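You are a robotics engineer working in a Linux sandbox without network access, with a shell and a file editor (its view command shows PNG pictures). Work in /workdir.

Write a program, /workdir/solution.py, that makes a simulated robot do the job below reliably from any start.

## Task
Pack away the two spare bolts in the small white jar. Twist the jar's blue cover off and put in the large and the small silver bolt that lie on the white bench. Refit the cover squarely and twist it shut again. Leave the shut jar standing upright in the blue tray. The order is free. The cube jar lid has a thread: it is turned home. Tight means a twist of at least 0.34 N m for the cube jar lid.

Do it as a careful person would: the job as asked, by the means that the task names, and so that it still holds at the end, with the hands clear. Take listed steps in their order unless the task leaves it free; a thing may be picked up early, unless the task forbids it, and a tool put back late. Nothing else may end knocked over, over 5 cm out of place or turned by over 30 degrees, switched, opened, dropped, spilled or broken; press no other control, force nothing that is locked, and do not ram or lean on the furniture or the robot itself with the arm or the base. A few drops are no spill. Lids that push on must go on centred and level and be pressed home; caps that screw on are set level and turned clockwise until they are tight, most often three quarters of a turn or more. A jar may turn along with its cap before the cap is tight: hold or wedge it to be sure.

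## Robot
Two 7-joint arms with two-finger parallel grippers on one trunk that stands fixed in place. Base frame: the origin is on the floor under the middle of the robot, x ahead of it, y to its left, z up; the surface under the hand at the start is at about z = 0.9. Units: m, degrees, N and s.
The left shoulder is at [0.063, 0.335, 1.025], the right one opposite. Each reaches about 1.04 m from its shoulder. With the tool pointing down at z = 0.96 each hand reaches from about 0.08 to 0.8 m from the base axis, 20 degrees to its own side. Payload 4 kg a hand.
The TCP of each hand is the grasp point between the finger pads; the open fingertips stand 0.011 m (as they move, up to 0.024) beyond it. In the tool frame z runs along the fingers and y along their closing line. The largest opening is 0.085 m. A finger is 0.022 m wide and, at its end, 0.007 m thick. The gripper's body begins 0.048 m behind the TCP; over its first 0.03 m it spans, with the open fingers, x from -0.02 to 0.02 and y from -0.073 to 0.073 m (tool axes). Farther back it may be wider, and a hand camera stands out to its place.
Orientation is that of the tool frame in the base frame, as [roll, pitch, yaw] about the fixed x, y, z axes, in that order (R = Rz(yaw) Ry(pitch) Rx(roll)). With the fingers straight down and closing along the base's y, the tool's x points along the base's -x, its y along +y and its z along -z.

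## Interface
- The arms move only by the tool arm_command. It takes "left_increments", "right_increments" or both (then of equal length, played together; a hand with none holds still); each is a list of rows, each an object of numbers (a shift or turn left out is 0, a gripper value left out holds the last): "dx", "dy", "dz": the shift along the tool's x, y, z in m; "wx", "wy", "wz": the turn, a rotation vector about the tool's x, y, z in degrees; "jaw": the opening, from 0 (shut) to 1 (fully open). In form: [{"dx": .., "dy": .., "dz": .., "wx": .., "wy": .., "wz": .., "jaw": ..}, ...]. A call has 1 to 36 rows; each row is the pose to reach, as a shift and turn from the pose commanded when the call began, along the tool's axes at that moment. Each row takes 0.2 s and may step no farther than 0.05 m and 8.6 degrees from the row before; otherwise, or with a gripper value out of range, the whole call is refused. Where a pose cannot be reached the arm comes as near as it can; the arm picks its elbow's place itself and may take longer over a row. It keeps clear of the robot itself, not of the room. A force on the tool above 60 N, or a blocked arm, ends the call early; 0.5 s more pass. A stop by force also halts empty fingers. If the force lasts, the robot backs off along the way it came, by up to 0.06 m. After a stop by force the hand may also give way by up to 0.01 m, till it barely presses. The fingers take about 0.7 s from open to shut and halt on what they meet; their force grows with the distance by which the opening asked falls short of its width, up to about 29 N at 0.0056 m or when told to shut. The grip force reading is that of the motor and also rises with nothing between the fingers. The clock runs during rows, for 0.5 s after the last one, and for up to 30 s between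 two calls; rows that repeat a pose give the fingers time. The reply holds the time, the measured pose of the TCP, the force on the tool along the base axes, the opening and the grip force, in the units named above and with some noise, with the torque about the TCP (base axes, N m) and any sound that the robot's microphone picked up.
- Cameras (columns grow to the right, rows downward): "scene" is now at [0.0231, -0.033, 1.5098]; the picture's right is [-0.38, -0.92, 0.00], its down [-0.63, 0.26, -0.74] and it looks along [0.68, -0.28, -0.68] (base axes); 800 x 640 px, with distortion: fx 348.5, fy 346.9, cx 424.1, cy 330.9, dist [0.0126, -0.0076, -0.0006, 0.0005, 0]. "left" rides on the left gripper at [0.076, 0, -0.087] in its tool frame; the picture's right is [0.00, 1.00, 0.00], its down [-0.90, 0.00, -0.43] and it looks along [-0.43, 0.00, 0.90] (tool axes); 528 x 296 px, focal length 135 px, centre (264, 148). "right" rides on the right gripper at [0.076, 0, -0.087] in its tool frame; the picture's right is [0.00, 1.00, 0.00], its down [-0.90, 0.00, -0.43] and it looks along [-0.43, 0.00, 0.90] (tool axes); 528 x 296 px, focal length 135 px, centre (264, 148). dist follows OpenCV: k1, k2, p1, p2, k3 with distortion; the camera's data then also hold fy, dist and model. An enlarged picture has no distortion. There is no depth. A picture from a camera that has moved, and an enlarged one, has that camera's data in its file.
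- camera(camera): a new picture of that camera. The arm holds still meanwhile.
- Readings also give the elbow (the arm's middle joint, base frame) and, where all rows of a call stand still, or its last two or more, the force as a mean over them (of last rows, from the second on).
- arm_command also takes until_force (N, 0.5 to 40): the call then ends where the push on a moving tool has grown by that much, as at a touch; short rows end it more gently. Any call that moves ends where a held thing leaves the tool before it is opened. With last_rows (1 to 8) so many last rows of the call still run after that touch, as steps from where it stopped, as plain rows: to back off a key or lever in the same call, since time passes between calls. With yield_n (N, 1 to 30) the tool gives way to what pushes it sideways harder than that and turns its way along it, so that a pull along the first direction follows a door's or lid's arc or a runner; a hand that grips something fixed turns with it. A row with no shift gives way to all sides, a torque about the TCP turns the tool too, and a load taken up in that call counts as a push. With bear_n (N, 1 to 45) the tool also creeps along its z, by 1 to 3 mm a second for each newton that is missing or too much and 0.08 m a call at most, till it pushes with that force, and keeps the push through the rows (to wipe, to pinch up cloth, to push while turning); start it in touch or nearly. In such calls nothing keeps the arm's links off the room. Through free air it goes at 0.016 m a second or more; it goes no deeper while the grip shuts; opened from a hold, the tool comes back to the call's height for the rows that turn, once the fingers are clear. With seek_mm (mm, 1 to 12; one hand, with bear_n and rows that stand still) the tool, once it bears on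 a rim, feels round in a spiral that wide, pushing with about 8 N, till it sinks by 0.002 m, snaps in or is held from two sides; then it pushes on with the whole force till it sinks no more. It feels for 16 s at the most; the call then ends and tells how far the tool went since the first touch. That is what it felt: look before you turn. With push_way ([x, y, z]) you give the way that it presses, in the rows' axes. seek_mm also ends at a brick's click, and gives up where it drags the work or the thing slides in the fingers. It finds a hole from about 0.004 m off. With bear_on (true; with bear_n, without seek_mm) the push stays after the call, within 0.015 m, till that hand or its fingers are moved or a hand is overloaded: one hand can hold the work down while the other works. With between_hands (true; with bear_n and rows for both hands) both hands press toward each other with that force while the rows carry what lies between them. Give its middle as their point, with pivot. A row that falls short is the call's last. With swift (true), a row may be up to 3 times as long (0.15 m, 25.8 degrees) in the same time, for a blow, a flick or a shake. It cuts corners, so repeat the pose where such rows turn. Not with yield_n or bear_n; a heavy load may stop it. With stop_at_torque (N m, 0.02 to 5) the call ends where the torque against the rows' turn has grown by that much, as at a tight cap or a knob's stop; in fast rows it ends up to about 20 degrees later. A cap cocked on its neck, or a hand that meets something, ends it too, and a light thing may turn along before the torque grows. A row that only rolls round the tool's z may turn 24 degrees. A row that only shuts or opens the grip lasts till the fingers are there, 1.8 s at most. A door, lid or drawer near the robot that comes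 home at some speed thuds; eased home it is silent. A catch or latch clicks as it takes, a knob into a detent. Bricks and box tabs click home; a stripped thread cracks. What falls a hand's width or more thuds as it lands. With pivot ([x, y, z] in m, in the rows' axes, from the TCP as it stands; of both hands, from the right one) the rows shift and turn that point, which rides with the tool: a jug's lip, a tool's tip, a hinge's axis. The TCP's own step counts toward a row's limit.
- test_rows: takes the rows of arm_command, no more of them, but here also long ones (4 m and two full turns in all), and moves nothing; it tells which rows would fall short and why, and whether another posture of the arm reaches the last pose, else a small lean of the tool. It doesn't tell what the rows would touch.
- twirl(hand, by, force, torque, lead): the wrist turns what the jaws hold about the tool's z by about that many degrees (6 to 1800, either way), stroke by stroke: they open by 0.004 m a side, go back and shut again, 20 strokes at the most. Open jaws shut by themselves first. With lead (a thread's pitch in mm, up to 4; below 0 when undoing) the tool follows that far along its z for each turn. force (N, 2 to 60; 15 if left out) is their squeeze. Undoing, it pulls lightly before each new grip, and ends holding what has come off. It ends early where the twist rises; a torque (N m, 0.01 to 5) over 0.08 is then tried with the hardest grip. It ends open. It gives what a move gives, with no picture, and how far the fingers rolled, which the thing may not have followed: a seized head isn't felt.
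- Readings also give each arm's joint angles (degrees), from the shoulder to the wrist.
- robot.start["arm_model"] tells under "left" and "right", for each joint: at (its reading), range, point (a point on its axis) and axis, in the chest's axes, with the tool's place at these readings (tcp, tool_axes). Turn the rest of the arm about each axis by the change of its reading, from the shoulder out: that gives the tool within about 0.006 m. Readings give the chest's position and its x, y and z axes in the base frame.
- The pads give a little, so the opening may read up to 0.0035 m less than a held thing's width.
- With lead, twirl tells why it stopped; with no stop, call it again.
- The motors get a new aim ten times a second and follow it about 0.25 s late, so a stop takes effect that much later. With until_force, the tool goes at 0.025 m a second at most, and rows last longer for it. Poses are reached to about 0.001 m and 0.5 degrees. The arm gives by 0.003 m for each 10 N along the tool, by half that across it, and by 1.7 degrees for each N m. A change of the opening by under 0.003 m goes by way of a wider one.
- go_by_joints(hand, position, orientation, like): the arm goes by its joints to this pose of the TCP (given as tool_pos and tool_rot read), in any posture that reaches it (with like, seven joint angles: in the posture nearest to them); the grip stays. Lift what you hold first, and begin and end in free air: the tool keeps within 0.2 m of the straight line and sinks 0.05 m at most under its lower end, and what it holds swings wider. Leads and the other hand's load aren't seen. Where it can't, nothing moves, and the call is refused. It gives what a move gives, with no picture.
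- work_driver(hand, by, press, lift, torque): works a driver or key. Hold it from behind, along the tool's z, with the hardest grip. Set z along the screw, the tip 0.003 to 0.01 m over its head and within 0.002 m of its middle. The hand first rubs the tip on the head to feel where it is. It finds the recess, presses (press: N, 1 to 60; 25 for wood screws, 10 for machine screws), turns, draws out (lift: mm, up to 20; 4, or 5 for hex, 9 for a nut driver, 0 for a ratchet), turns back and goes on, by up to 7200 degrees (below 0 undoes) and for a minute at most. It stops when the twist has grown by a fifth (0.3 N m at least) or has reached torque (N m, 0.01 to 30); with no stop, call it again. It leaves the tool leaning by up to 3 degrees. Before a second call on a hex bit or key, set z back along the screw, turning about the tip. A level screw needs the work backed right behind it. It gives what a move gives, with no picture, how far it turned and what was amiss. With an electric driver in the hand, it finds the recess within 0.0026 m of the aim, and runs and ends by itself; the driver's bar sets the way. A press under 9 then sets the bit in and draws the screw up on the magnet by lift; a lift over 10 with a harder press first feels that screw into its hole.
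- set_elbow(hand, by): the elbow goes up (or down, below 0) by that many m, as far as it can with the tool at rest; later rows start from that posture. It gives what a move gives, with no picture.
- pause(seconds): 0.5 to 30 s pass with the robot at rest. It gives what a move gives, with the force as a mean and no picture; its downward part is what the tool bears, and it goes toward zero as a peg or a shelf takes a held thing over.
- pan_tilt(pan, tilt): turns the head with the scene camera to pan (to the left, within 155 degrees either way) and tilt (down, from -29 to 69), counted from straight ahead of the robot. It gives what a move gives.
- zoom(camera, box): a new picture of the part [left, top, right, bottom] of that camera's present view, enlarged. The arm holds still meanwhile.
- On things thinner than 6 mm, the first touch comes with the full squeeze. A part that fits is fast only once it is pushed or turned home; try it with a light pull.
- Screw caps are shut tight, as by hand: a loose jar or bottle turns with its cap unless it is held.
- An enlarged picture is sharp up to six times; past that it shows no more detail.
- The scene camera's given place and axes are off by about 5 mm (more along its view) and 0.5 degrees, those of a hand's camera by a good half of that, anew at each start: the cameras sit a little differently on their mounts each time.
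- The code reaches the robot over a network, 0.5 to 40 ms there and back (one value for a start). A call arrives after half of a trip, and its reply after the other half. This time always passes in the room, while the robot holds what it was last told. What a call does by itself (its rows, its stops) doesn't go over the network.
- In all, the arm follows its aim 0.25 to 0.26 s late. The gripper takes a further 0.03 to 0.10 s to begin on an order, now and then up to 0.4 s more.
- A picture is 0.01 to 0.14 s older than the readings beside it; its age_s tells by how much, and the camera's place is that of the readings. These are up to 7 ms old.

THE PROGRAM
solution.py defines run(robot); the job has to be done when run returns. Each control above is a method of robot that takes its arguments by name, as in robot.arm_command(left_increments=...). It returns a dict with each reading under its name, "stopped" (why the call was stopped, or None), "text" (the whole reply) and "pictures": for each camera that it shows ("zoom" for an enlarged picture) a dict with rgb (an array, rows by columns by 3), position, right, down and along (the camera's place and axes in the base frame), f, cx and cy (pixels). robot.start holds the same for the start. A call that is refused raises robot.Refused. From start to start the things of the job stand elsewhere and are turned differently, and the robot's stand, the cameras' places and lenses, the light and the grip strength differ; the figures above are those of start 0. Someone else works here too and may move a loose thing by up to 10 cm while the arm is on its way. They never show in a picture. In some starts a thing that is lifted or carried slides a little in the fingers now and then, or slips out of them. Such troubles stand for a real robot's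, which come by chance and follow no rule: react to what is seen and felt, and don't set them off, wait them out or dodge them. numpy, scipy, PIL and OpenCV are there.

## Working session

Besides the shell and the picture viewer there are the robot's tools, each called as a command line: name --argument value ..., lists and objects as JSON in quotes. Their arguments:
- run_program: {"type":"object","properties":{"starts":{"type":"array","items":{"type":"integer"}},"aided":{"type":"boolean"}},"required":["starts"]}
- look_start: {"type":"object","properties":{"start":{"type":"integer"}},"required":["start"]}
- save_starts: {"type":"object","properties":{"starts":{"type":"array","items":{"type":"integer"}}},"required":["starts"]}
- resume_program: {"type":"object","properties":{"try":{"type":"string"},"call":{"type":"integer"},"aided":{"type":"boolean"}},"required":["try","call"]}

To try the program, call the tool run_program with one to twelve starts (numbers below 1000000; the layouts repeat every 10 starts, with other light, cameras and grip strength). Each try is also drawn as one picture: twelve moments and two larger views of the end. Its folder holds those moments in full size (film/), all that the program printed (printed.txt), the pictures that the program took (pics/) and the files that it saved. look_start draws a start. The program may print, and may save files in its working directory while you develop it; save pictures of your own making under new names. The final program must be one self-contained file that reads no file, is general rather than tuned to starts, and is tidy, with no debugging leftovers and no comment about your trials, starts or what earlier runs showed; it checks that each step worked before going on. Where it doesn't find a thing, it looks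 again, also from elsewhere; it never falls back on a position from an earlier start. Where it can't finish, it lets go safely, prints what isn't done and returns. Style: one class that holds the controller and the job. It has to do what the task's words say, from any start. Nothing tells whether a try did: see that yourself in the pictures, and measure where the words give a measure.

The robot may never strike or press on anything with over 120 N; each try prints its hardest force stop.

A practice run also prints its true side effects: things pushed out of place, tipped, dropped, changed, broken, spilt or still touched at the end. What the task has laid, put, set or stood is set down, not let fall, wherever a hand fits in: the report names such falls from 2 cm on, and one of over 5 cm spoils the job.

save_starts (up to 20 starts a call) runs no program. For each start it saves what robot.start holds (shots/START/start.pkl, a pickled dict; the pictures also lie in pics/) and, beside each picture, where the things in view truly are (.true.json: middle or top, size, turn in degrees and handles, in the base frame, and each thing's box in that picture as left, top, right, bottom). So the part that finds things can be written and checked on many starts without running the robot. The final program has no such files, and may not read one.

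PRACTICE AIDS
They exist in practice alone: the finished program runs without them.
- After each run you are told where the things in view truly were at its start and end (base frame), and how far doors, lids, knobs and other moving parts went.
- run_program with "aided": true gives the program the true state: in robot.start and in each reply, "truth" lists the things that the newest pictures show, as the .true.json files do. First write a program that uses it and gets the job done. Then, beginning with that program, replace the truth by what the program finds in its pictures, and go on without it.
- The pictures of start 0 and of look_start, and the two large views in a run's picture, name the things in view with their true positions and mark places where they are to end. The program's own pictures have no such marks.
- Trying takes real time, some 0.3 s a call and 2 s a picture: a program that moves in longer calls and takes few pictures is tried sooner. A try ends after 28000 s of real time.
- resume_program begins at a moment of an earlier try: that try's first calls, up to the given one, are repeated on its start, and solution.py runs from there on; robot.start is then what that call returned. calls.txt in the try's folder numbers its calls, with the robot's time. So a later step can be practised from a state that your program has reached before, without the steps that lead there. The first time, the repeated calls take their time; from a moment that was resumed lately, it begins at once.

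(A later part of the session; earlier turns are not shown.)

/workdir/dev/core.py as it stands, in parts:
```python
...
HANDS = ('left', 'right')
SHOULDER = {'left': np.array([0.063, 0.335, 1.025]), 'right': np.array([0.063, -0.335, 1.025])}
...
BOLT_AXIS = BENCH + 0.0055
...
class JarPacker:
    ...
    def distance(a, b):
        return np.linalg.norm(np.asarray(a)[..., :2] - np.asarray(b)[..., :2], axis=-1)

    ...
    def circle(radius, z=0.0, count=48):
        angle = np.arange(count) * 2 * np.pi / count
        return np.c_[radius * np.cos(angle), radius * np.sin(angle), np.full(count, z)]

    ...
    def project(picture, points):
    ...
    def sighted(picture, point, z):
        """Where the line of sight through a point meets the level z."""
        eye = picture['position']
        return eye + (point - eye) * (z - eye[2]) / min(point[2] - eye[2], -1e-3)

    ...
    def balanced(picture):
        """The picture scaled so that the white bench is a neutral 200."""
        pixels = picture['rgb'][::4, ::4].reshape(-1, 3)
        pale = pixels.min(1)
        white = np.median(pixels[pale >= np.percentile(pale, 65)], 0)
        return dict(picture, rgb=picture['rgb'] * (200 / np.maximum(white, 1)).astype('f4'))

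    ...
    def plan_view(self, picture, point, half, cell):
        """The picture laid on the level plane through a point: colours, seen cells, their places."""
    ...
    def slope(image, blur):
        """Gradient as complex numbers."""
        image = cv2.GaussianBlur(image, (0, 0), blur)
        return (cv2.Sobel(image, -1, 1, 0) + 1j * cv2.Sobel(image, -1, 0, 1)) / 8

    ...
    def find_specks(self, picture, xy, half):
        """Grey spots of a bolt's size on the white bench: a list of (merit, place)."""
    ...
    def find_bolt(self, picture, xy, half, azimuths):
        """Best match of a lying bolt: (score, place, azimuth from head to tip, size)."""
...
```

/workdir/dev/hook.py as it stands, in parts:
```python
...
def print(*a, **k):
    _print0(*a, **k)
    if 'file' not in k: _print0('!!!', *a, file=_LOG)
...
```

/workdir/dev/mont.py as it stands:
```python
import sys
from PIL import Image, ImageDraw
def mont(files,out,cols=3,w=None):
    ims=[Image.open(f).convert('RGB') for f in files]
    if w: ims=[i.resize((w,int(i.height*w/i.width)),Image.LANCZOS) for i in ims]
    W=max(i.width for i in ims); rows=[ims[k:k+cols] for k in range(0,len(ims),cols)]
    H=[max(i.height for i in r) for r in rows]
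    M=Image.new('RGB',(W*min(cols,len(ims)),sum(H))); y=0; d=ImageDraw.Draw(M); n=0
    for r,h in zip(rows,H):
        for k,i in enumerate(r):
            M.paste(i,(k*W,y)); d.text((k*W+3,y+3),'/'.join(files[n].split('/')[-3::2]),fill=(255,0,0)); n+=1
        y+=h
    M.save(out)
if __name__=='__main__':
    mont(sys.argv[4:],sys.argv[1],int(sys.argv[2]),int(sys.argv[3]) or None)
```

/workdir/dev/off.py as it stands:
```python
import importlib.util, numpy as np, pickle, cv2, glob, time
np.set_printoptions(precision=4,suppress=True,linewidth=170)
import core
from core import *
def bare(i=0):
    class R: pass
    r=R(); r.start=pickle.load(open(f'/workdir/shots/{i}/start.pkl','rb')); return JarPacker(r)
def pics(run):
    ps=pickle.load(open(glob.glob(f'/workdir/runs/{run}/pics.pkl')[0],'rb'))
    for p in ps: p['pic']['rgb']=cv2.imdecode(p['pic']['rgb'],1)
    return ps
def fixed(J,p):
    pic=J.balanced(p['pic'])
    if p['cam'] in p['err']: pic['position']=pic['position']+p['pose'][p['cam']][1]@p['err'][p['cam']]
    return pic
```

run_program --starts '[100,101,102,103,104,105,106,107,108,109,111,117]' --aided true

```text
start 100: the program ran to its end; ended at 489 s after 246 calls; force stops 0; side effects: none; picture: runs/020_start100/film.png
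truly, at the start (base frame, m): cube jar middle [0.47, 0.1, 0.938], turned -90.0 degrees; large bolt middle [0.536, 0.107, 0.907], turned 171.0 degrees; small bolt middle [0.397, -0.138, 0.905], turned -38.0 degrees; blue tray top [0.515, -0.309, 0.902], turned -18.0 degrees; cube jar lid middle [0.47, 0.1, 0.971], turned -90.0 degrees; blue tray middle [0.515, -0.309, 0.916], turned -18.0 degrees; fibreboard offcut middle [0.653, 0.113, 0.903], turned -125.0 degrees; marker pen middle [0.65, 0.39, 0.909], turned -78.0 degrees; hex key middle [0.72, 0.28, 0.902], turned -110.0 degrees; usb stick middle [0.676, 0.015, 0.904], turned -70.0 degrees; red cube middle [0.7, -0.125, 0.915], turned -89.0 degrees; green cube middle [0.7, -0.172, 0.915], turned -100.0 degrees; yellow cube middle [0.7, -0.078, 0.915], turned -102.0 degrees
truly, at the end (base frame, m): cube jar middle [0.516, -0.309, 0.94], turned -92.0 degrees; large bolt middle [0.52, -0.305, 0.913], turned -132.0 degrees; small bolt middle [0.504, -0.302, 0.911], turned 65.0 degrees; blue tray top [0.515, -0.309, 0.902], turned -18.0 degrees; cube jar lid middle [0.516, -0.309, 0.974], turned -162.0 degrees; marker pen middle [0.65, 0.39, 0.909], turned -78.0 degrees; belt conveyor middle [0.735, -0.702, 0.941], turned -92.0 degrees; blue tray middle [0.515, -0.309, 0.916], turned -18.0 degrees
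SCRAMBLED tray [ 0.042 -0.403] bolts [array([-0.116, -0.151]), array([-0.031, -0.297])]
Done: both bolts are in the jar, its lid is tight and it stands in the blue tray.
calls 246 pics 54

start 101: the program ran to its end; ended at 533 s after 262 calls; force stops 0; side effects: blue tray was pushed out of place; picture: runs/020_start101/film.png
truly, at the start (base frame, m): cube jar middle [0.52, 0.05, 0.938], turned -90.0 degrees; large bolt middle [0.408, 0.275, 0.907], turned 26.0 degrees; small bolt middle [0.381, 0.07, 0.905], turned -40.0 degrees; blue tray top [0.615, -0.194, 0.902], turned 60.0 degrees; cube jar lid middle [0.52, 0.05, 0.971], turned -90.0 degrees; blue tray middle [0.615, -0.194, 0.916], turned 60.0 degrees
truly, at the end (base frame, m): cube jar middle [0.547, -0.319, 0.94], turned -91.0 degrees; large bolt middle [0.547, -0.33, 0.913], turned -110.0 degrees; blue tray top [0.545, -0.319, 0.902], turned 82.0 degrees; cube jar lid middle [0.547, -0.319, 0.974], turned -69.0 degrees; blue tray middle [0.545, -0.319, 0.916], turned 82.0 degrees
SCRAMBLED tray [ 0.024 -0.37 ] bolts [array([-0.052, -0.265]), array([-0.114,  0.117])]
Done: both bolts are in the jar, its lid is tight and it stands in the blue tray.
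calls 262 pics 54

start 102: the program ran to its end; ended at 535 s after 264 calls; force stops 0; side effects: none; picture: runs/020_start102/film.png
truly, at the start (base frame, m): cube jar middle [0.57, 0.1, 0.938], turned -90.0 degrees; large bolt middle [0.675, 0.259, 0.907], turned -98.0 degrees; small bolt middle [0.439, 0.016, 0.905], turned 166.0 degrees; blue tray top [0.638, -0.332, 0.902], turned 25.0 degrees; cube jar lid middle [0.57, 0.1, 0.971], turned -90.0 degrees
truly, at the end (base frame, m): cube jar middle [0.638, -0.331, 0.94], turned -92.0 degrees; blue tray top [0.638, -0.332, 0.902], turned 25.0 degrees; cube jar lid middle [0.638, -0.331, 0.974], turned -149.0 degrees
SCRAMBLED tray [ 0.071 -0.434] bolts [array([-0.069, -0.042]), array([-0.118,  0.041])]
Done: both bolts are in the jar, its lid is tight and it stands in the blue tray.
calls 264 pics 55

start 103: the program ran to its end; ended at 647 s after 323 calls; force stops 0; side effects: blue tray was pushed out of place; picture: runs/020_start103/film.png
truly, at the start (base frame, m): cube jar middle [0.47, 0.05, 0.938], turned -90.0 degrees; large bolt middle [0.46, 0.27, 0.907], turned -168.0 degrees; small bolt middle [0.46, -0.064, 0.905], turned -111.0 degrees; blue tray top [0.369, -0.321, 0.902], turned -5.0 degrees; cube jar lid middle [0.47, 0.05, 0.971], turned -90.0 degrees; blue tray middle [0.369, -0.321, 0.916], turned -5.0 degrees; fibreboard offcut middle [0.653, 0.063, 0.903], turned -125.0 degrees; usb stick middle [0.676, -0.035, 0.904], turned -70.0 degrees; yellow cube middle [0.7, -0.128, 0.915], turned -102.0 degrees; red cube middle [0.7, -0.175, 0.915], turned -89.0 degrees; green cube middle [0.7, -0.222, 0.915], turned -100.0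 degrees; marker pen middle [0.65, 0.34, 0.909], turned -78.0 degrees
truly, at the end (base frame, m): cube jar middle [0.4, -0.278, 0.94], turned -92.0 degrees; large bolt middle [0.401, -0.283, 0.913], turned 106.0 degrees; blue tray top [0.399, -0.278, 0.902], turned -37.0 degrees; cube jar lid middle [0.4, -0.278, 0.974], turned -144.0 degrees; blue tray middle [0.399, -0.278, 0.916], turned -37.0 degrees; belt conveyor middle [0.735, -0.752, 0.941], turned -92.0 degrees; marker pen middle [0.65, 0.34, 0.909], turned -78.0 degrees
truly, parts that move: top pedestal drawer slides from 0 (shut) to 455 (open) mm: 0 at the start, 0 to 0 on the way, 0 at the end
SCRAMBLED tray [-0.072 -0.329] bolts [array([-0.025,  0.061]), array([-0.063,  0.022])]
Done: both bolts are in the jar, its lid is tight and it stands in the blue tray.
calls 323 pics 71

start 104: the program ran to its end; ended at 596 s after 285 calls; force stops 0; side effects: blue tray was pushed out of place; picture: runs/020_start104/film.png
truly, at the start (base frame, m): cube jar middle [0.57, 0.05, 0.938], turned -90.0 degrees; large bolt middle [0.671, 0.213, 0.907], turned 68.0 degrees; small bolt middle [0.642, -0.15, 0.905], turned -65.0 degrees; blue tray top [0.539, -0.1, 0.902], turned -77.0 degrees; blue tray middle [0.539, -0.1, 0.916], turned -77.0 degrees; cube jar lid middle [0.57, 0.05, 0.971], turned -90.0 degrees
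truly, at the end (base frame, m): cube jar middle [0.479, -0.21, 0.94], turned -92.0 degrees; blue tray top [0.478, -0.21, 0.902], turned -56.0 degrees
SCRAMBLED tray [-0.092 -0.26 ] bolts [array([0.06 , 0.116]), array([ 0.023, -0.261])]
Done: both bolts are in the jar, its lid is tight and it stands in the blue tray.
calls 285 pics 56

start 105: the program ran to its end; ended at 542 s after 269 calls; force stops 0; side effects: blue tray was pushed out of place; picture: runs/020_start105/film.png
truly, at the start (base frame, m): cube jar middle [0.47, 0.05, 0.938], turned -90.0 degrees; large bolt middle [0.349, -0.007, 0.907], turned -8.0 degrees; small bolt middle [0.508, -0.04, 0.905], turned 133.0 degrees; blue tray top [0.509, -0.191, 0.902], turned -89.0 degrees; cube jar lid middle [0.47, 0.05, 0.971], turned -90.0 degrees; blue tray middle [0.509, -0.191, 0.916], turned -89.0 degrees; fibreboard offcut middle [0.653, 0.063, 0.903], turned -125.0 degrees; usb stick middle [0.676, -0.035, 0.904], turned -70.0 degrees; yellow cube middle [0.7, -0.128, 0.915], turned -102.0 degrees; red cube middle [0.7, -0.175, 0.915], turned -89.0 degrees; green cube middle [0.7, -0.222, 0.915], turned -100.0 degrees; marker pen middle [0.65, 0.34, 0.909], turned -78.0 degrees
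truly, at the end (base frame, m): cube jar middle [0.57, -0.446, 0.94], turned -91.0 degrees; large bolt middle [0.562, -0.433, 0.911], turned 53.0 degrees; blue tray top [0.569, -0.448, 0.902], turned -109.0 degrees; cube jar lid middle [0.57, -0.446, 0.974], turned -112.0 degrees; blue tray middle [0.569, -0.448, 0.916], turned -109.0 degrees; belt conveyor middle [0.735, -0.752, 0.941], turned -92.0 degrees; marker pen middle [0.65, 0.34, 0.909], turned -78.0 degrees
SCRAMBLED tray [ 0.099 -0.499] bolts [array([ 0.009, -0.083]), array([ 0.003, -0.294])]
Done: both bolts are in the jar, its lid is tight and it stands in the blue tray.
calls 269 pics 56

start 106: the program ran to its end; ended at 568 s after 283 calls; force stops 0; side effects: blue tray was pushed out of place; picture: runs/020_start106/film.png
truly, at the start (base frame, m): cube jar middle [0.57, 0.05, 0.938], turned -90.0 degrees; large bolt middle [0.435, 0.315, 0.907], turned -64.0 degrees; small bolt middle [0.54, -0.169, 0.905], turned -14.0 degrees; blue tray top [0.497, -0.306, 0.902], turned 25.0 degrees; cube jar lid middle [0.57, 0.05, 0.971], turned -90.0 degrees; blue tray middle [0.497, -0.306, 0.916], turned 25.0 degrees
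truly, at the end (base frame, m): cube jar middle [0.463, -0.354, 0.94], turned -91.0 degrees; small bolt middle [0.453, -0.37, 0.918], turned -100.0 degrees; blue tray top [0.463, -0.354, 0.902], turned 47.0 degrees; cube jar lid middle [0.463, -0.354, 0.974], turned -144.0 degrees; blue tray middle [0.463, -0.354, 0.916], turned 47.0 degrees
SCRAMBLED tray [-0.106 -0.405] bolts [array([-0.111, -0.295]), array([0.061, 0.03 ])]
Done: both bolts are in the jar, its lid is tight and it stands in the blue tray.
calls 283 pics 57

start 107: the program ran to its end; ended at 477 s after 244 calls; force stops 0; side effects: none; picture: runs/020_start107/film.png
truly, at the start (base frame, m): cube jar middle [0.52, 0.0, 0.938], turned -90.0 degrees; large bolt middle [0.411, 0.113, 0.907], turned -129.0 degrees; blue tray top [0.599, -0.177, 0.902], turned -31.0 degrees; cube jar lid middle [0.52, 0.0, 0.971], turned -90.0 degrees; blue tray middle [0.599, -0.177, 0.916], turned -31.0 degrees
truly, at the end (base frame, m): cube jar middle [0.599, -0.178, 0.94], turned -91.0 degrees; blue tray top [0.599, -0.177, 0.902], turned -31.0 degrees
SCRAMBLED tray [ 0.082 -0.174] bolts [array([ 0.05 , -0.079]), array([ 0.1 , -0.05])]
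Done: both bolts are in the jar, its lid is tight and it stands in the blue tray.
calls 244 pics 54

start 108: the program ran to its end; ended at 550 s after 273 calls; force stops 0; side effects: blue tray was pushed out of place; picture: runs/020_start108/film.png
truly, at the start (base frame, m): cube jar middle [0.47, 0.05, 0.938], turned -90.0 degrees; large bolt middle [0.507, 0.155, 0.907], turned 11.0 degrees; small bolt middle [0.458, 0.123, 0.905], turned 169.0 degrees; blue tray top [0.429, -0.48, 0.902], turned -9.0 degrees; cube jar lid middle [0.47, 0.05, 0.971], turned -90.0 degrees; blue tray middle [0.429, -0.48, 0.916], turned -9.0 degrees; green cube middle [0.7, -0.222, 0.915], turned -100.0 degrees; red cube middle [0.7, -0.175, 0.915], turned -89.0 degrees; yellow cube middle [0.7, -0.128, 0.915], turned -102.0 degrees; usb stick middle [0.676, -0.035, 0.904], turned -70.0 degrees; fibreboard offcut middle [0.653, 0.063, 0.903], turned -125.0 degrees; green cube middle [0.758, -0.222, 0.915], turned -85.0 degrees; yellow cube middle [0.758, -0.175, 0.915], turned -98.0 degrees; catch tray middle [0.72, -0.374, 0.916], turned -92.0 degrees; blue cube middle [0.758, -0.128, 0.915], turned -87.0 degrees; spares tray middle [0.76, -0.175, 0.912], turned -90.0 degrees
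truly, at the end (base frame, m): cube jar middle [0.404, -0.194, 0.94], turned -92.0 degrees; large bolt middle [0.417, -0.187, 0.921], turned 18.0 degrees; blue tray top [0.404, -0.194, 0.902], turned -44.0 degrees; belt conveyor middle [0.735, -0.752, 0.941], turned -92.0 degrees; marker pen middle [0.65, 0.34, 0.909], turned -78.0 degrees
SCRAMBLED tray [-0.068 -0.244] bolts [array([ 0.072, -0.167]), array([-0.002, -0.073])]
Done: both bolts are in the jar, its lid is tight and it stands in the blue tray.
calls 273 pics 56

start 109: the program ran to its end; ended at 74 s after 40 calls; force stops 0; side effects: none; picture: runs/020_start109/film.png
truly, at the start (base frame, m): cube jar middle [0.52, 0.1, 0.938], turned -90.0 degrees; large bolt middle [0.411, 0.247, 0.907], turned 1.0 degrees; small bolt middle [0.408, -0.054, 0.905], turned 50.0 degrees; blue tray top [0.605, -0.171, 0.902], turned 37.0 degrees; cube jar lid middle [0.52, 0.1, 0.971], turned -90.0 degrees; blue tray middle [0.605, -0.171, 0.916], turned 37.0 degrees
truly, at the end (base frame, m): cube jar middle [0.52, 0.1, 0.938], turned -90.0 degrees; large bolt middle [0.411, 0.247, 0.907], turned 1.0 degrees; small bolt middle [0.408, -0.054, 0.905], turned 50.0 degrees; blue tray top [0.606, -0.172, 0.902], turned 38.0 degrees; blue tray middle [0.606, -0.172, 0.916], turned 38.0 degrees; green cube middle [0.75, -0.172, 0.915], turned -100.0 degrees; red cube middle [0.75, -0.125, 0.915], turned -89.0 degrees; yellow cube middle [0.75, -0.078, 0.915], turned -102.0 degrees; catch tray middle [0.77, -0.324, 0.916], turned -92.0 degrees; green cube middle [0.808, -0.172, 0.915], turned -85.0 degrees; yellow cube middle [0.808, -0.125, 0.915], turned -98.0 degrees; spares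 tray middle [0.81, -0.125, 0.912], turned -90.0 degrees; blue cube middle [0.808, -0.078, 0.915], turned -87.0 degrees; blue cube middle [0.866, -0.172, 0.915], turned -94.0 degrees; usb stick middle [0.726, 0.015, 0.904], turned -70.0 degrees; yellow cube middle [0.866, -0.125, 0.915], turned -83.0 degrees
scramble failed the right arm was stopped: stopped in row 1 (right hand): the held thing left the tool; the commanded pose is now the measured one

start 111: the program ran to its end; ended at 525 s after 258 calls; force stops 0; side effects: blue tray was pushed out of place; picture: runs/020_start111/film.png
truly, at the start (base frame, m): cube jar middle [0.52, 0.05, 0.938], turned -90.0 degrees; large bolt middle [0.408, 0.275, 0.907], turned 26.0 degrees; small bolt middle [0.381, 0.07, 0.905], turned -40.0 degrees; blue tray top [0.615, -0.194, 0.902], turned 60.0 degrees; cube jar lid middle [0.52, 0.05, 0.971], turned -90.0 degrees; blue tray middle [0.615, -0.194, 0.916], turned 60.0 degrees; marker pen middle [0.7, 0.34, 0.909], turned -78.0 degrees; fibreboard offcut middle [0.703, 0.063, 0.903], turned -125.0 degrees; hex key middle [0.77, 0.23, 0.902], turned -110.0 degrees
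truly, at the end (base frame, m): cube jar middle [0.566, -0.454, 0.94], turned -96.0 degrees; large bolt middle [0.557, -0.442, 0.913], turned 48.0 degrees; small bolt middle [0.568, -0.445, 0.911], turned -147.0 degrees; blue tray top [0.565, -0.454, 0.902], turned 93.0 degrees; cube jar lid middle [0.566, -0.454, 0.974], turned -86.0 degrees; blue tray middle [0.565, -0.454, 0.916], turned 93.0 degrees
SCRAMBLED tray [ 0.046 -0.504] bolts [array([ 0.032, -0.164]), array([-0.045, -0.3  ])]
Done: both bolts are in the jar, its lid is tight and it stands in the blue tray.
calls 258 pics 54

start 117: the program ran to its end; ended at 551 s after 275 calls; force stops 0; side effects: blue tray was pushed out of place; picture: runs/020_start117/film.png
truly, at the start (base frame, m): cube jar middle [0.52, 0.0, 0.938], turned -90.0 degrees; large bolt middle [0.411, 0.113, 0.907], turned -129.0 degrees; small bolt middle [0.62, 0.024, 0.905], turned -43.0 degrees; blue tray top [0.599, -0.177, 0.902], turned -31.0 degrees; cube jar lid middle [0.52, 0.0, 0.971], turned -90.0 degrees; blue tray middle [0.599, -0.177, 0.916], turned -31.0 degrees; fibreboard offcut middle [0.703, 0.013, 0.903], turned -125.0 degrees
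truly, at the end (base frame, m): cube jar middle [0.437, -0.169, 0.94], turned -92.0 degrees; large bolt middle [0.44, -0.174, 0.913], turned -122.0 degrees; blue tray top [0.436, -0.169, 0.902], turned -6.0 degrees
SCRAMBLED tray [-0.083 -0.168] bolts [array([ 0.008, -0.096]), array([ 0.054, -0.038])]
Done: both bolts are in the jar, its lid is tight and it stands in the blue tray.
calls 275 pics 58
```

```bash
cd /workdir; python3 dev/ev.py 020 | cut -c1-420; grep -A400 SCRAMBLED runs/020_start103/log.txt | grep -E '= survey|specks|take_bolt/look$|find_bolt|lift_jar/take' | cut -c1-170 | head -40
```

```text
020_start100 489 s 73 SCRAMBLED tray [ 0.042 -0.403] bolts [array([-0.116, -0.151]), array([-0.031, -0.297])]
020_start101 532 s 81 SCRAMBLED tray [ 0.024 -0.37 ] bolts [array([-0.052, -0.265]), array([-0.114,  0.117])] | 209 seek
020_start102 535 s 66 SCRAMBLED tray [ 0.071 -0.434] bolts [array([-0.069, -0.042]), array([-0.118,  0.041])]
020_start103 647 s 83 SCRAMBLED tray [-0.072 -0.329] bolts [array([-0.025,  0.061]), array([-0.063,  0.022])]
020_start104 596 s 84 SCRAMBLED tray [-0.092 -0.26 ] bolts [array([0.06 , 0.116]), array([ 0.023, -0.261])] | 231 seek
020_start105 542 s 77 SCRAMBLED tray [ 0.099 -0.499] bolts [array([ 0.009, -0.083]), array([ 0.003, -0.294])]
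020_start106 568 s 80 SCRAMBLED tray [-0.106 -0.405] bolts [array([-0.111, -0.295]), array([0.061, 0.03 ])]
020_start107 477 s 70 SCRAMBLED tray [ 0.082 -0.174] bolts [array([ 0.05 , -0.079]), array([ 0.1 , -0.05])]
020_start108 550 s 80 SCRAMBLED tray [-0.068 -0.244] bolts [array([ 0.072, -0.167]), array([-0.002, -0.073])]
020_start109 74 s 40 move :stopped in row 1 (right hand): the held thing left the tool; the comm | 40 scramble failed the right arm was stopped: stopped in row 1 (right hand): the held thing left the tool; the co
020_start111 524 s 83 SCRAMBLED tray [ 0.046 -0.504] bolts [array([ 0.032, -0.164]), array([-0.045, -0.3  ])] | 205 seek | 205 shut_jar/seat_lid :stopped in row 2 (right hand): it sank and bears again, or is held fr
020_start117 550 s 84 SCRAMBLED tray [-0.083 -0.168] bolts [array([ 0.008, -0.096]), array([ 0.054, -0.038])]
    = find_specks  ((1.7329 [0.4043 0.0722])) cpu0.2
    = find_specks  () cpu0.2
    = find_specks  () cpu0.2
    = survey jar [0.4668 0.0485] lid None tray [0.3951 -0.2830 -0.6504] bolts ([0.4043 0.0722])
    = find_specks  ((1.7409 [0.4082 0.0742])) cpu0.2
    = find_specks  () cpu0.3
    = find_specks  () cpu0.3
    = survey jar [0.4706 0.0504] lid None tray [0.3989 -0.2811 -0.6499] bolts ([0.4082 0.0742])
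    = find_specks  () cpu0.0
    = find_specks  () cpu0.1
    = find_specks  () cpu0.1
    = find_specks  () cpu0.1
    = find_specks  () cpu0.1
    = find_specks  ((1.7534 [0.5023 0.0568])) cpu0.1
    = find_specks  () cpu0.1
    = find_specks  () cpu0.1
    = find_specks  () cpu0.1
    = find_specks  () cpu0.1
154 t309 open_jar/make_room/lift_jar/take/grip/jaws l p[0.4721 0.0494 0.9724] az-35 F[-0.8 0.4 0.1] T[0.0 0.03 -0.01] w0.0683 q[33 29 -2 82 1 69 0]
    = find_bolt  (0.5883 [0.4082 0.0724] 174.0000 (0.0240 0.0040 0.0057 0.0031)) cpu1.1
206 t427 pack_bolts/pack_bolt/take_bolt/look
    = find_bolt  (0.6735 [0.4076 0.0718] 176.5000 (0.0240 0.0040 0.0057 0.0031)) cpu0.2
    = find_specks  ((1.8243 [0.5762 0.0606])) cpu0.1
    = find_specks  () cpu0.1
    = find_specks  () cpu0.1
    = find_specks  () cpu0.1
    = find_specks  ((1.8900 [0.4496 0.1138])) cpu0.1
    = find_bolt  (0.4417 [0.4466 0.1126] 102.0000 (0.0303 0.0053 0.0075 0.0041)) cpu1.4
240 t485 pack_bolts/pack_bolt/take_bolt/look
    = find_bolt  (0.6213 [0.4466 0.1120] 102.0000 (0.0303 0.0053 0.0075 0.0041)) cpu0.2
```

```bash
cd /workdir/dev; cat > p2.py <<'E'
from off import *
import mont
ps=pics('020_start103')
fs=[]
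c=[p for p in ps if p['n']>83 and (p['stack']=='survey/look' or 'close_views' in p['stack'])]
for p in [c[3],c[4]]+c[6:7]+c[8:12]+c[12:13]:
    f=f'/tmp/a_{p["n"]}.png'; cv2.imwrite(f,p['pic']['rgb'][...,::-1]); fs.append(f)
mont.mont(fs,'/tmp/m.png',3,520)
E
python3 p2.py
```

```text
(no output)
```

View /tmp/m.png

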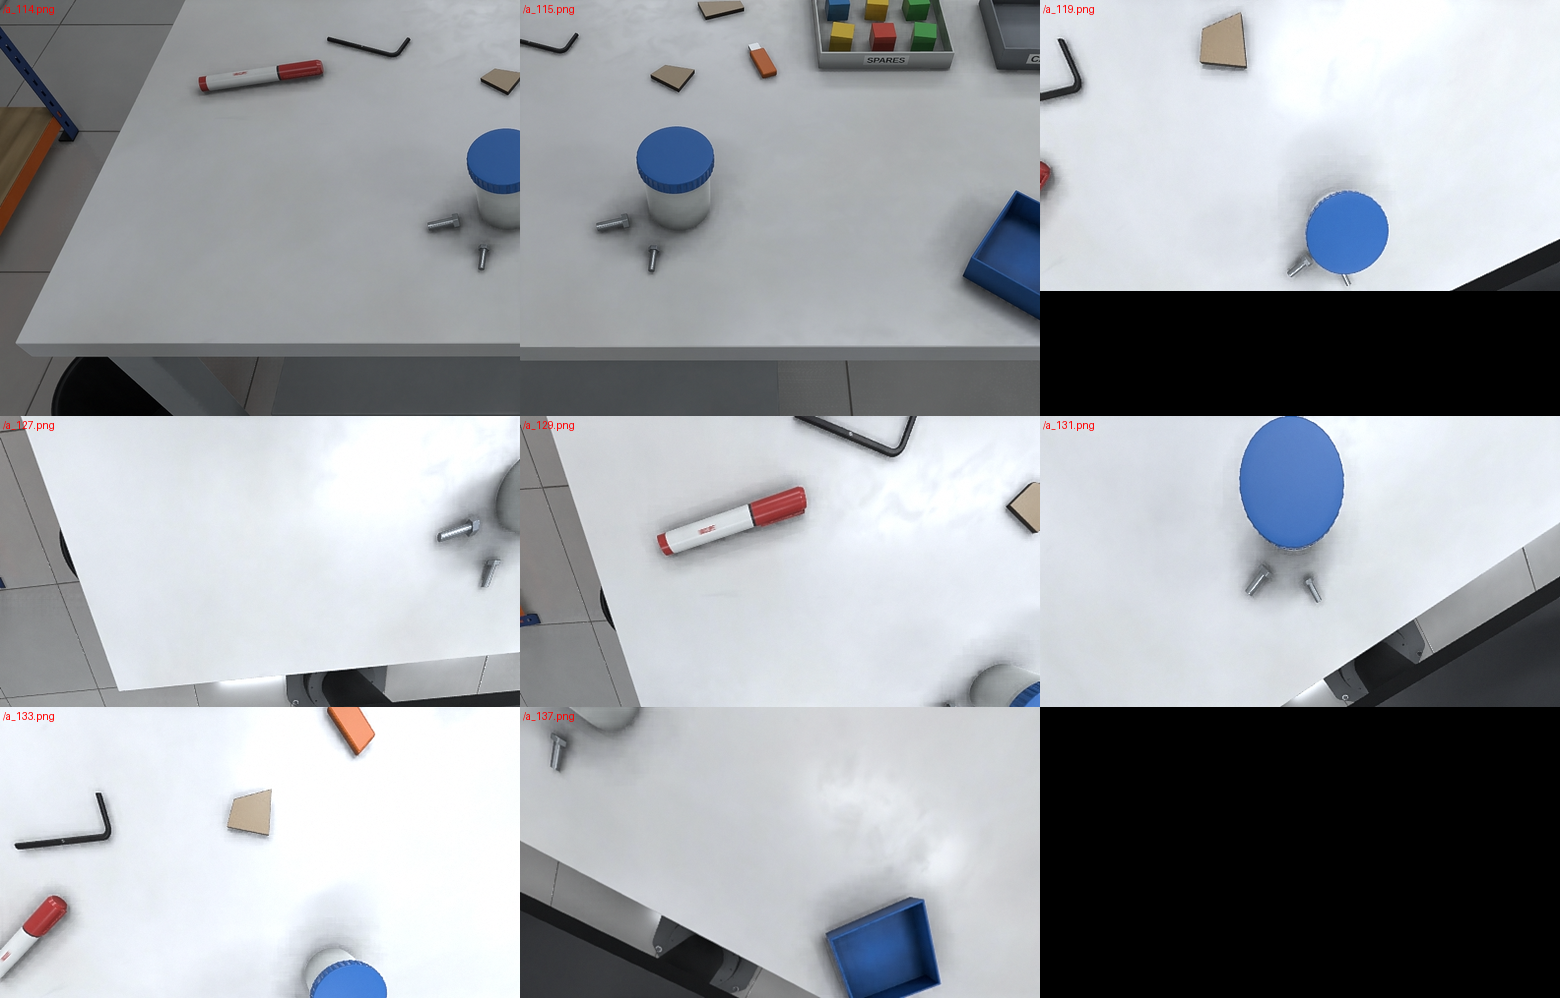

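```bash
cd /workdir/dev; nproc; cat > ws.py <<'E'
# wide-view test set
from off import *
import os,re
J=bare()
S=[]
for r in sorted(os.listdir('/workdir/runs')):
    if not r.startswith(('014','017','018','020')) or not os.path.exists(f'/workdir/runs/{r}/pics.pkl'): continue
    ps=pics(r); k=0; nsurvey=0
    for i,p in enumerate(ps):
        if p['stack'].endswith('survey'): k=0; nsurvey+=1; continue
        if p['stack'].endswith('survey/look') and 'close' not in p['stack']:
            xy=(0.52,(0.3,-0.05,-0.4)[k]); half=0.3; k+=1
            if 'scene' not in p['err'] and not r.startswith('014'): continue
            pic=J.balanced(p['pic']); pic['position']=pic['position']+p['err'].get('scene',0)
        elif 'close_views' in p['stack']:
            pic=fixed(J,p); xy=pic['position'][:2]; half=0.16
        else: continue
        tr=dict(p['truth'])
        for q in ps[i:i+3]:
            if q['stack']==p['stack'] and 'survey' in p['stack']: tr.update(q['truth'])
        bolts={n:v for n,v in tr.items() if 'bolt' in n and v[0][2]<0.912 and J.distance(v[0],tr['cube jar'][0])>0.032}
        if not bolts: continue
        if r.startswith('018') and 'close' in p['stack'] and p['n']>200: continue
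        pic['rgb']=pic['rgb'].astype('f2')
        S.append(dict(run=r,n=p['n'],pic=pic,xy=np.array(xy),half=half,bolts=bolts,truth=tr,cam=p['cam']))
print(len(S),sum(s['cam']=='scene' for s in S))
pickle.dump(S,open('/tmp/wide.pkl','wb'))
E
python3 ws.py; ls -la /tmp/wide.pkl; free -g | head -2
```

```text
2
320 270
-rw-r--r-- 1 agent agent 876529295 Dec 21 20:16 /tmp/wide.pkl
               total        used        free      shared  buff/cache   available
Mem:               3           0           1           0           1           3
```

```bash
cd /workdir/dev; cat > ws2.py <<'E'
import pickle,os,numpy as np
S=pickle.load(open('/tmp/wide.pkl','rb')); os.makedirs('/tmp/wide',exist_ok=True)
for i,s in enumerate(S): pickle.dump(s,open(f'/tmp/wide/{i:03d}.pkl','wb'))
os.remove('/tmp/wide.pkl')
E
python3 ws2.py; cat > wt.py <<'E'
from off import *
import sys
J=bare()
def load(i):
    s=pickle.load(open(f'/tmp/wide/{i:03d}.pkl','rb')); s['pic']['rgb']=s['pic']['rgb'].astype('f4'); return s
def visible(s,b):
    pic=s['pic']; px=J.project(pic,J.circle(0.02)+b)
    if not((px>0)&(px<pic['rgb'].shape[1::-1])).all() or np.abs(np.array(b[:2])-s['xy']).max()>s['half']-0.025: return False
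    jar=s['truth']['cube jar'][0]
    if any(J.distance(J.sighted(pic,np.array(b),z),jar)<0.046 for z in np.linspace(0.906,0.978,8)): return False
    return True
def cands(pic,xy,half,n=8):
    cell=0.001
    rgb,seen,places=J.plan_view(pic,np.r_[xy,BOLT_AXIS],half,cell)
    grey=np.log(rgb.mean(2)+25)
    edges=np.abs(J.slope(grey-cv2.GaussianBlur(grey,(0,0),2),0.8))**2
    edges=np.where(seen,edges/(edges+0.011**2),0).astype('f4')
    merit=cv2.GaussianBlur(edges,(0,0),6)-1.5*cv2.GaussianBlur(edges,(0,0),16)
    merit*=(cv2.blur(rgb.min(2),(41,41))>100)&(cv2.blur(np.ptp(rgb,axis=2),(15,15))<25)
    out=[]
    for _ in range(n):
        _,m,_,(u,v)=cv2.minMaxLoc(merit)
        if m<0.03: break
        cv2.circle(merit,(u,v),22,0,-1); out.append((m,places[v,u]))
    return out
if __name__=='__main__':
    T=[];F=[];M=[];old=[0,0,0]
    for i in range(int(sys.argv[1]),320,int(sys.argv[2])):
        s=load(i); pic=s['pic']
        c=cands(pic,s['xy'],s['half'])
        res=[(m,)+J.find_bolt(pic,p,0.008,np.arange(0,360,15.))[:2] for m,p in c]
        sp=J.find_specks(pic,s['xy'],s['half'])
        allb=[v[0] for n,v in s['truth'].items() if 'bolt' in n]
        for n,b in s['bolts'].items():
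            if not visible(s,b[0]): continue
            hit=[(k,r) for k,r in enumerate(res) if J.distance(r[2],b[0])<0.018]
            o=any(J.distance(p,b[0])<0.02 for _,p in sp); old[0]+=1; old[1]+=o
            if hit: k,r=max(hit,key=lambda h:h[1][1]); T.append((round(r[1],2),round(r[0],2),k,i,s['cam'],n[:5],o))
            else: M.append((i,s['run'],s['n'],n,b[0],o))
        F+=[(round(r[1],2),round(r[0],2),i,s['cam'],r[2].round(3).tolist()) for r in res if all(J.distance(r[2],b)>0.025 for b in allb)]
        old[2]+=sum(all(J.distance(p,b)>0.025 for b in allb) for _,p in sp)
    print('true',len(T),'old',old); print(sorted(T)[:10]); print('low merit',sorted(T,key=lambda t:t[1])[:4],'rank',max(t[2] for t in T)); print('missed',M); print('false',len(F),sorted(F)[::-1][:12])
E
time (python3 wt.py 0 4 > /tmp/o1 & python3 wt.py 1 4 > /tmp/o2; wait); cat /tmp/o1 /tmp/o2 | sed -e 's/np.float64//g; s/np.True_/T/g'
```

```text
true 52 old [61, 51, 3]
[(0.26, 0.25, 2, 244, 'scene', 'large', True), (0.3, 0.22, 6, 36, 'scene', 'large', True), (0.34, 0.25, 2, 256, 'left', 'large', False), (0.36, 0.23, 2, 180, 'scene', 'small', False), (0.36, 0.28, 1, 72, 'scene', 'large', True), (0.37, 0.23, 2, 116, 'scene', 'large', True), (0.37, 0.24, 1, 172, 'scene', 'small', False), (0.39, 0.24, 1, 272, 'scene', 'large', True), (0.41, 0.23, 3, 216, 'scene', 'large', True), (0.42, 0.22, 5, 12, 'scene', 'large', True)]
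low merit [(0.6, 0.19, 7, 208, 'scene', 'small', True), (0.42, 0.22, 5, 12, 'scene', 'large', True), (0.58, 0.22, 3, 24, 'scene', 'large', True), (0.3, 0.22, 6, 36, 'scene', 'large', True)] rank 7
missed [(4, '014_start21', 6, 'small bolt', [0.381, 0.07, 0.905], True), (92, '018_start61', 30, 'small bolt', [0.381, 0.07, 0.905], True), (136, '018_start66', 76, 'large bolt', [0.435, 0.315, 0.907], True), (192, '018_start69', 248, 'small bolt', [0.477, 0.082, 0.904], False), (196, '018_start69', 270, 'small bolt', [0.477, 0.082, 0.904], False), (204, '018_start71', 29, 'small bolt', [0.381, 0.07, 0.905], True), (220, '018_start74', 114, 'large bolt', [0.51, 0.042, 0.907], False), (228, '018_start74', 272, 'large bolt', [0.477, 0.138, 0.911], False), (228, '018_start74', 272, 'small bolt', [0.506, 0.134, 0.909], False)]
false 565 [(0.53, 0.15, 132, 'scene', [0.795, -0.25]), (0.51, 0.31, 236, 'scene', [0.704, 0.235]), (0.5, 0.3, 232, 'scene', [0.704, 0.235]), (0.49, 0.28, 48, 'scene', [0.757, 0.135]), (0.48, 0.29, 124, 'scene', [0.707, 0.183]), (0.48, 0.29, 100, 'scene', [0.759, 0.184]), (0.48, 0.29, 92, 'scene', [0.759, 0.184]), (0.48, 0.28, 304, 'scene', [0.704, 0.183]), (0.48, 0.28, 140, 'scene', [0.757, 0.131]), (0.48, 0.28, 56, 'scene', [0.756, 0.137]), (0.48, 0.28, 52, 'scene', [0.757, 0.135]), (0.48, 0.28, 24, 'scene', [0.754, 0.135])]
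true 45 old [55, 48, 1]
[(0.34, 0.23, 5, 165, 'scene', 'small', False), (0.37, 0.22, 6, 213, 'scene', 'large', True), (0.42, 0.31, 0, 289, 'left', 'large', True), (0.43, 0.24, 2, 217, 'scene', 'large', True), (0.44, 0.22, 7, 13, 'scene', 'large', True), (0.45, 0.28, 2, 281, 'scene', 'large', True), (0.46, 0.36, 0, 281, 'scene', 'small', True), (0.49, 0.25, 4, 317, 'scene', 'large', True), (0.5, 0.25, 0, 217, 'scene', 'small', True), (0.51, 0.25, 1, 13, 'scene', 'small', True)]
low merit [(0.59, 0.19, 7, 205, 'scene', 'small', True), (0.57, 0.21, 6, 33, 'scene', 'small', True), (0.44, 0.22, 7, 13, 'scene', 'large', True), (0.37, 0.22, 6, 213, 'scene', 'large', True)] rank 7
missed [(45, '017_start46', 29, 'large bolt', [0.435, 0.315, 0.907], True), (57, '017_start47', 217, 'small bolt', [0.529, 0.012, 0.909], False), (69, '017_start51', 29, 'small bolt', [0.381, 0.07, 0.905], True), (89, '018_start60', 96, 'small bolt', [0.397, -0.138, 0.905], True), (97, '018_start61', 121, 'small bolt', [0.381, 0.07, 0.905], True), (101, '018_start61', 289, 'small bolt', [0.573, 0.005, 0.908], False), (133, '018_start66', 29, 'large bolt', [0.435, 0.315, 0.907], True), (193, '018_start69', 249, 'small bolt', [0.477, 0.082, 0.904], False), (229, '018_start74', 273, 'large bolt', [0.477, 0.138, 0.911], False), (229, '018_start74', 273, 'small bolt', [0.506, 0.134, 0.909], False)]
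false 561 [(0.54, 0.16, 129, 'scene', [0.796, -0.25]), (0.54, 0.13, 209, 'scene', [0.788, -0.248]), (0.51, 0.28, 89, 'scene', [0.707, 0.234]), (0.5, 0.28, 85, 'scene', [0.707, 0.234]), (0.49, 0.28, 21, 'scene', [0.754, 0.135]), (0.48, 0.29, 253, 'scene', [0.708, 0.186]), (0.48, 0.28, 261, 'left', [0.712, 0.186]), (0.47, 0.29, 281, 'scene', [0.7, 0.182]), (0.47, 0.29, 277, 'scene', [0.701, 0.181]), (0.47, 0.29, 109, 'scene', [0.711, 0.183]), (0.47, 0.29, 101, 'scene', [0.759, 0.184]), (0.47, 0.29, 81, 'scene', [0.709, 0.182])]
real	3m40.133s
user	6m44.589s
sys	0m4.414s
```

```bash
cd /workdir/dev; cat > wt2.py <<'E'
from wt import *
import collections
def ev(J,verbose=True,idx=range(320)):
    n=0;M=[];F=[];Tm=[]
    for i in idx:
        s=load(i); pic=s['pic']
        sp=J.find_specks(pic,s['xy'],s['half'])
        allb=[v[0] for n_,v in s['truth'].items() if 'bolt' in n_]; jar=s['truth']['cube jar'][0]; tray=s['truth'].get('blue tray',[[0,0,0]])[0]
        for name,b in s['bolts'].items():
            if not visible(s,b[0]) or b[0][2]>0.9075: continue
            n+=1
            h=[m for m,p in sp if J.distance(p,b[0])<0.02]
            if not h: M.append((i,s['run'][2:3]+s['run'][9:],s['cam'][0],name[0],round(float(J.distance(b[0],jar)),3),round(float(J.distance(b[0],tray)),3)))
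            else: Tm.append(max(h))
        F+=[(i,s['cam'][0],round(float(m),2),p.round(2).tolist()) for m,p in sp if all(J.distance(p,b)>0.025 for b in allb) and J.distance(p,jar)>0.038 and min(J.distance(p,SHOULDER[h]) for h in HANDS)<0.78]
    print('n',n,'missed',len(M),'false',len(F),'merit',np.percentile(Tm,[0,5,50]))
    if verbose: print(M); print(F[:25])
    return M,F
if __name__=='__main__': ev(J)
E
time python3 wt2.py
```

```text
n 224 missed 20 false 5 merit [1.657 1.701 1.9  ]
[(165, '869', 's', 's', 0.045, 0.284), (166, '869', 's', 's', 0.045, 0.284), (171, '869', 's', 's', 0.045, 0.284), (172, '869', 's', 's', 0.045, 0.284), (179, '869', 's', 's', 0.045, 0.284), (180, '869', 's', 's', 0.045, 0.284), (192, '869', 's', 's', 0.045, 0.284), (193, '869', 's', 's', 0.045, 0.284), (195, '869', 's', 's', 0.045, 0.284), (196, '869', 's', 's', 0.045, 0.284), (198, '869', 's', 's', 0.045, 0.284), (199, '869', 's', 's', 0.045, 0.284), (220, '874', 's', 'l', 0.06, 0.145), (226, '874', 'l', 'l', 0.059, 0.145), (253, '0103', 's', 'l', 0.067, 0.393), (254, '0103', 's', 'l', 0.067, 0.393), (254, '0103', 's', 's', 0.068, 0.35), (256, '0103', 'l', 'l', 0.067, 0.393), (260, '0103', 'l', 'l', 0.067, 0.393), (260, '0103', 'l', 's', 0.068, 0.35)]
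[(170, 'l', 1.56, [0.37, 0.15]), (176, 'l', 1.58, [0.37, 0.15]), (178, 'l', 1.69, [0.37, -0.06]), (184, 'l', 1.55, [0.37, 0.15]), (186, 'l', 1.69, [0.37, -0.06])]
real	1m18.894s
user	1m4.109s
sys	0m8.996s
```

```bash
cd /workdir/dev; cat > wt3.py <<'E'
from wt2 import *
def make(levels,amin,lmin,alonef,darkmax):
    def find_specks(self, picture, xy, half):
        rgb, seen, places = self.plan_view(picture, np.r_[xy, BOLT_AXIS], half, 0.001)
        rgb = cv2.GaussianBlur(rgb, (0, 0), 0.8)
        grey = rgb.mean(2)
        disc = cv2.getStructuringElement(cv2.MORPH_ELLIPSE, (31, 31))
        bench = 1.0 + cv2.morphologyEx(cv2.medianBlur(np.clip(grey, 0, 255).astype('u1'), 9), cv2.MORPH_CLOSE, disc)
        dark, tint = 1 - grey / bench, np.ptp(rgb, axis=2) / bench
        specks = []
        for shade in levels:
            mask = (((dark > shade) | (tint > 0.17)) & (bench > 110) & seen).astype('u1')
            for operation in (cv2.MORPH_CLOSE, cv2.MORPH_OPEN):
                mask = cv2.morphologyEx(mask, operation, np.ones((4, 4), 'u1'))
            count, labels, stats, _ = cv2.connectedComponentsWithStats(mask)
            for label in range(1, count):
                if not amin < stats[label, cv2.CC_STAT_AREA] < 950:
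                    continue
                spot = labels == label
                length = max(cv2.minAreaRect(np.argwhere(spot).astype('f4'))[1])
                away = cv2.distanceTransform((~spot).astype('u1'), cv2.DIST_L2, 3)
                around = (away > 3) & (away < 11)
                level = np.median(bench[spot])
                alone = (seen & (grey > alonef * level) & (tint < 0.15))[around].mean()
                if (16 < length < 50 and level > 100 and alone > 0.3 and np.percentile(tint[spot], 85) < 0.14):
                    specks.append(dict(p=places[spot].mean(0),shade=shade,area=int(spot.sum()),length=round(length),level=round(level),alone=round(alone,2),dark=round(dark[spot].mean(),2)))
        return specks
    return find_specks
f=make((0.17,0.24,0.31),100,0,0.8,0)
out=[]
for i in range(320):
    s=load(i)
    allb=[v[0] for n_,v in s['truth'].items() if 'bolt' in n_]; jar=s['truth']['cube jar'][0]
    want=[b[0] for b in s['bolts'].values() if visible(s,b[0]) and b[0][2]<0.9075]
    sp=[d for d in f(J,s['pic'],s['xy'],s['half']) if J.distance(d['p'],jar)>0.038 and min(J.distance(d['p'],SHOULDER[h]) for h in HANDS)<0.78]
    for d in sp:
        d['true']=any(J.distance(d['p'],b)<0.022 for b in allb)
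        if d['level']>115 and d['alone']>0.4 and d['dark']<0.55:
            d['score']=round(J.find_bolt(s['pic'],d['p'],0.008,np.arange(0,360,20.))[0],2) if (not d['true'] or J.distance(d['p'],jar)<0.075) else None
    out.append((i,s['cam'],want,sp))
pickle.dump(out,open('/tmp/sp.pkl','wb'))
for i,c,w,sp in out:
    if i in (165,166,192,220,226,253,254,256,260): print(i,c,np.round(w,3).tolist()); [print('   ',{k:(v.round(3).tolist() if hasattr(v,'round') else v) for k,v in d.items()}) for d in sp if d['true']]
E
time python3 wt3.py
```

```text
165 scene [[0.477, 0.082, 0.904]]
166 scene [[0.477, 0.082, 0.904]]
192 scene [[0.477, 0.082, 0.904]]
220 scene [[0.51, 0.042, 0.907], [0.642, -0.15, 0.905]]
    {'p': [0.634, -0.141], 'shade': 0.17, 'area': 436, 'length': 38, 'level': 195, 'alone': 0.83, 'dark': 0.37, 'true': True, 'score': None}
    {'p': [0.509, 0.045], 'shade': 0.17, 'area': 376, 'length': 32, 'level': 142, 'alone': 0.81, 'dark': 0.36, 'true': True, 'score': 0.37}
    {'p': [0.638, -0.142], 'shade': 0.24, 'area': 301, 'length': 26, 'level': 195, 'alone': 0.92, 'dark': 0.39, 'true': True, 'score': None}
    {'p': [0.509, 0.045], 'shade': 0.24, 'area': 307, 'length': 32, 'level': 141, 'alone': 0.83, 'dark': 0.4, 'true': True, 'score': 0.37}
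    {'p': [0.638, -0.142], 'shade': 0.31, 'area': 246, 'length': 24, 'level': 195, 'alone': 0.9, 'dark': 0.41, 'true': True, 'score': None}
    {'p': [0.508, 0.044], 'shade': 0.31, 'area': 241, 'length': 30, 'level': 143, 'alone': 0.86, 'dark': 0.43, 'true': True, 'score': 0.36}
226 left [[0.51, 0.042, 0.907]]
    {'p': [0.508, 0.048], 'shade': 0.24, 'area': 339, 'length': 33, 'level': 174, 'alone': 0.72, 'dark': 0.36, 'true': True, 'score': 0.48}
    {'p': [0.507, 0.048], 'shade': 0.31, 'area': 236, 'length': 31, 'level': 174, 'alone': 0.72, 'dark': 0.46, 'true': True, 'score': 0.46}
253 scene [[0.445, 0.112, 0.907], [0.406, 0.072, 0.905]]
    {'p': [0.408, 0.074], 'shade': 0.17, 'area': 381, 'length': 31, 'level': 150, 'alone': 0.99, 'dark': 0.24, 'true': True, 'score': 0.69}
    {'p': [0.444, 0.11], 'shade': 0.17, 'area': 508, 'length': 37, 'level': 146, 'alone': 0.98, 'dark': 0.29, 'true': True, 'score': 0.41}
    {'p': [0.407, 0.074], 'shade': 0.24, 'area': 267, 'length': 26, 'level': 150, 'alone': 1.0, 'dark': 0.25, 'true': True, 'score': 0.69}
    {'p': [0.443, 0.111], 'shade': 0.24, 'area': 357, 'length': 35, 'level': 146, 'alone': 0.97, 'dark': 0.32, 'true': True, 'score': 0.41}
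    {'p': [0.406, 0.074], 'shade': 0.31, 'area': 182, 'length': 25, 'level': 152, 'alone': 0.96, 'dark': 0.24, 'true': True, 'score': 0.7}
    {'p': [0.441, 0.114], 'shade': 0.31, 'area': 220, 'length': 31, 'level': 148, 'alone': 0.81, 'dark': 0.36, 'true': True, 'score': 0.39}
254 scene [[0.445, 0.112, 0.907], [0.406, 0.072, 0.905]]
    {'p': [0.408, 0.074], 'shade': 0.17, 'area': 391, 'length': 32, 'level': 138, 'alone': 0.99, 'dark': 0.24, 'true': True, 'score': 0.7}
    {'p': [0.444, 0.112], 'shade': 0.17, 'area': 550, 'length': 36, 'level': 135, 'alone': 0.97, 'dark': 0.27, 'true': True, 'score': 0.4}
    {'p': [0.408, 0.074], 'shade': 0.24, 'area': 301, 'length': 30, 'level': 138, 'alone': 1.0, 'dark': 0.25, 'true': True, 'score': 0.7}
    {'p': [0.443, 0.11], 'shade': 0.24, 'area': 366, 'length': 35, 'level': 135, 'alone': 0.95, 'dark': 0.32, 'true': True, 'score': 0.4}
    {'p': [0.441, 0.114], 'shade': 0.31, 'area': 209, 'length': 31, 'level': 136, 'alone': 0.79, 'dark': 0.36, 'true': True, 'score': 0.4}
256 left [[0.445, 0.112, 0.907]]
    {'p': [0.452, 0.116], 'shade': 0.17, 'area': 359, 'length': 32, 'level': 143, 'alone': 0.82, 'dark': 0.2, 'true': True, 'score': 0.49}
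    {'p': [0.451, 0.119], 'shade': 0.24, 'area': 205, 'length': 26, 'level': 149, 'alone': 0.82, 'dark': 0.24, 'true': True, 'score': 0.45}
260 left [[0.445, 0.112, 0.907], [0.406, 0.072, 0.905]]
    {'p': [0.414, 0.075], 'shade': 0.17, 'area': 285, 'length': 28, 'level': 147, 'alone': 1.0, 'dark': 0.22, 'true': True, 'score': 0.62}
    {'p': [0.45, 0.112], 'shade': 0.17, 'area': 528, 'length': 35, 'level': 139, 'alone': 0.98, 'dark': 0.22, 'true': True, 'score': 0.49}
    {'p': [0.45, 0.111], 'shade': 0.24, 'area': 320, 'length': 33, 'level': 138, 'alone': 0.96, 'dark': 0.23, 'true': True, 'score': 0.51}
real	5m16.698s
user	5m7.554s
sys	0m8.266s
```

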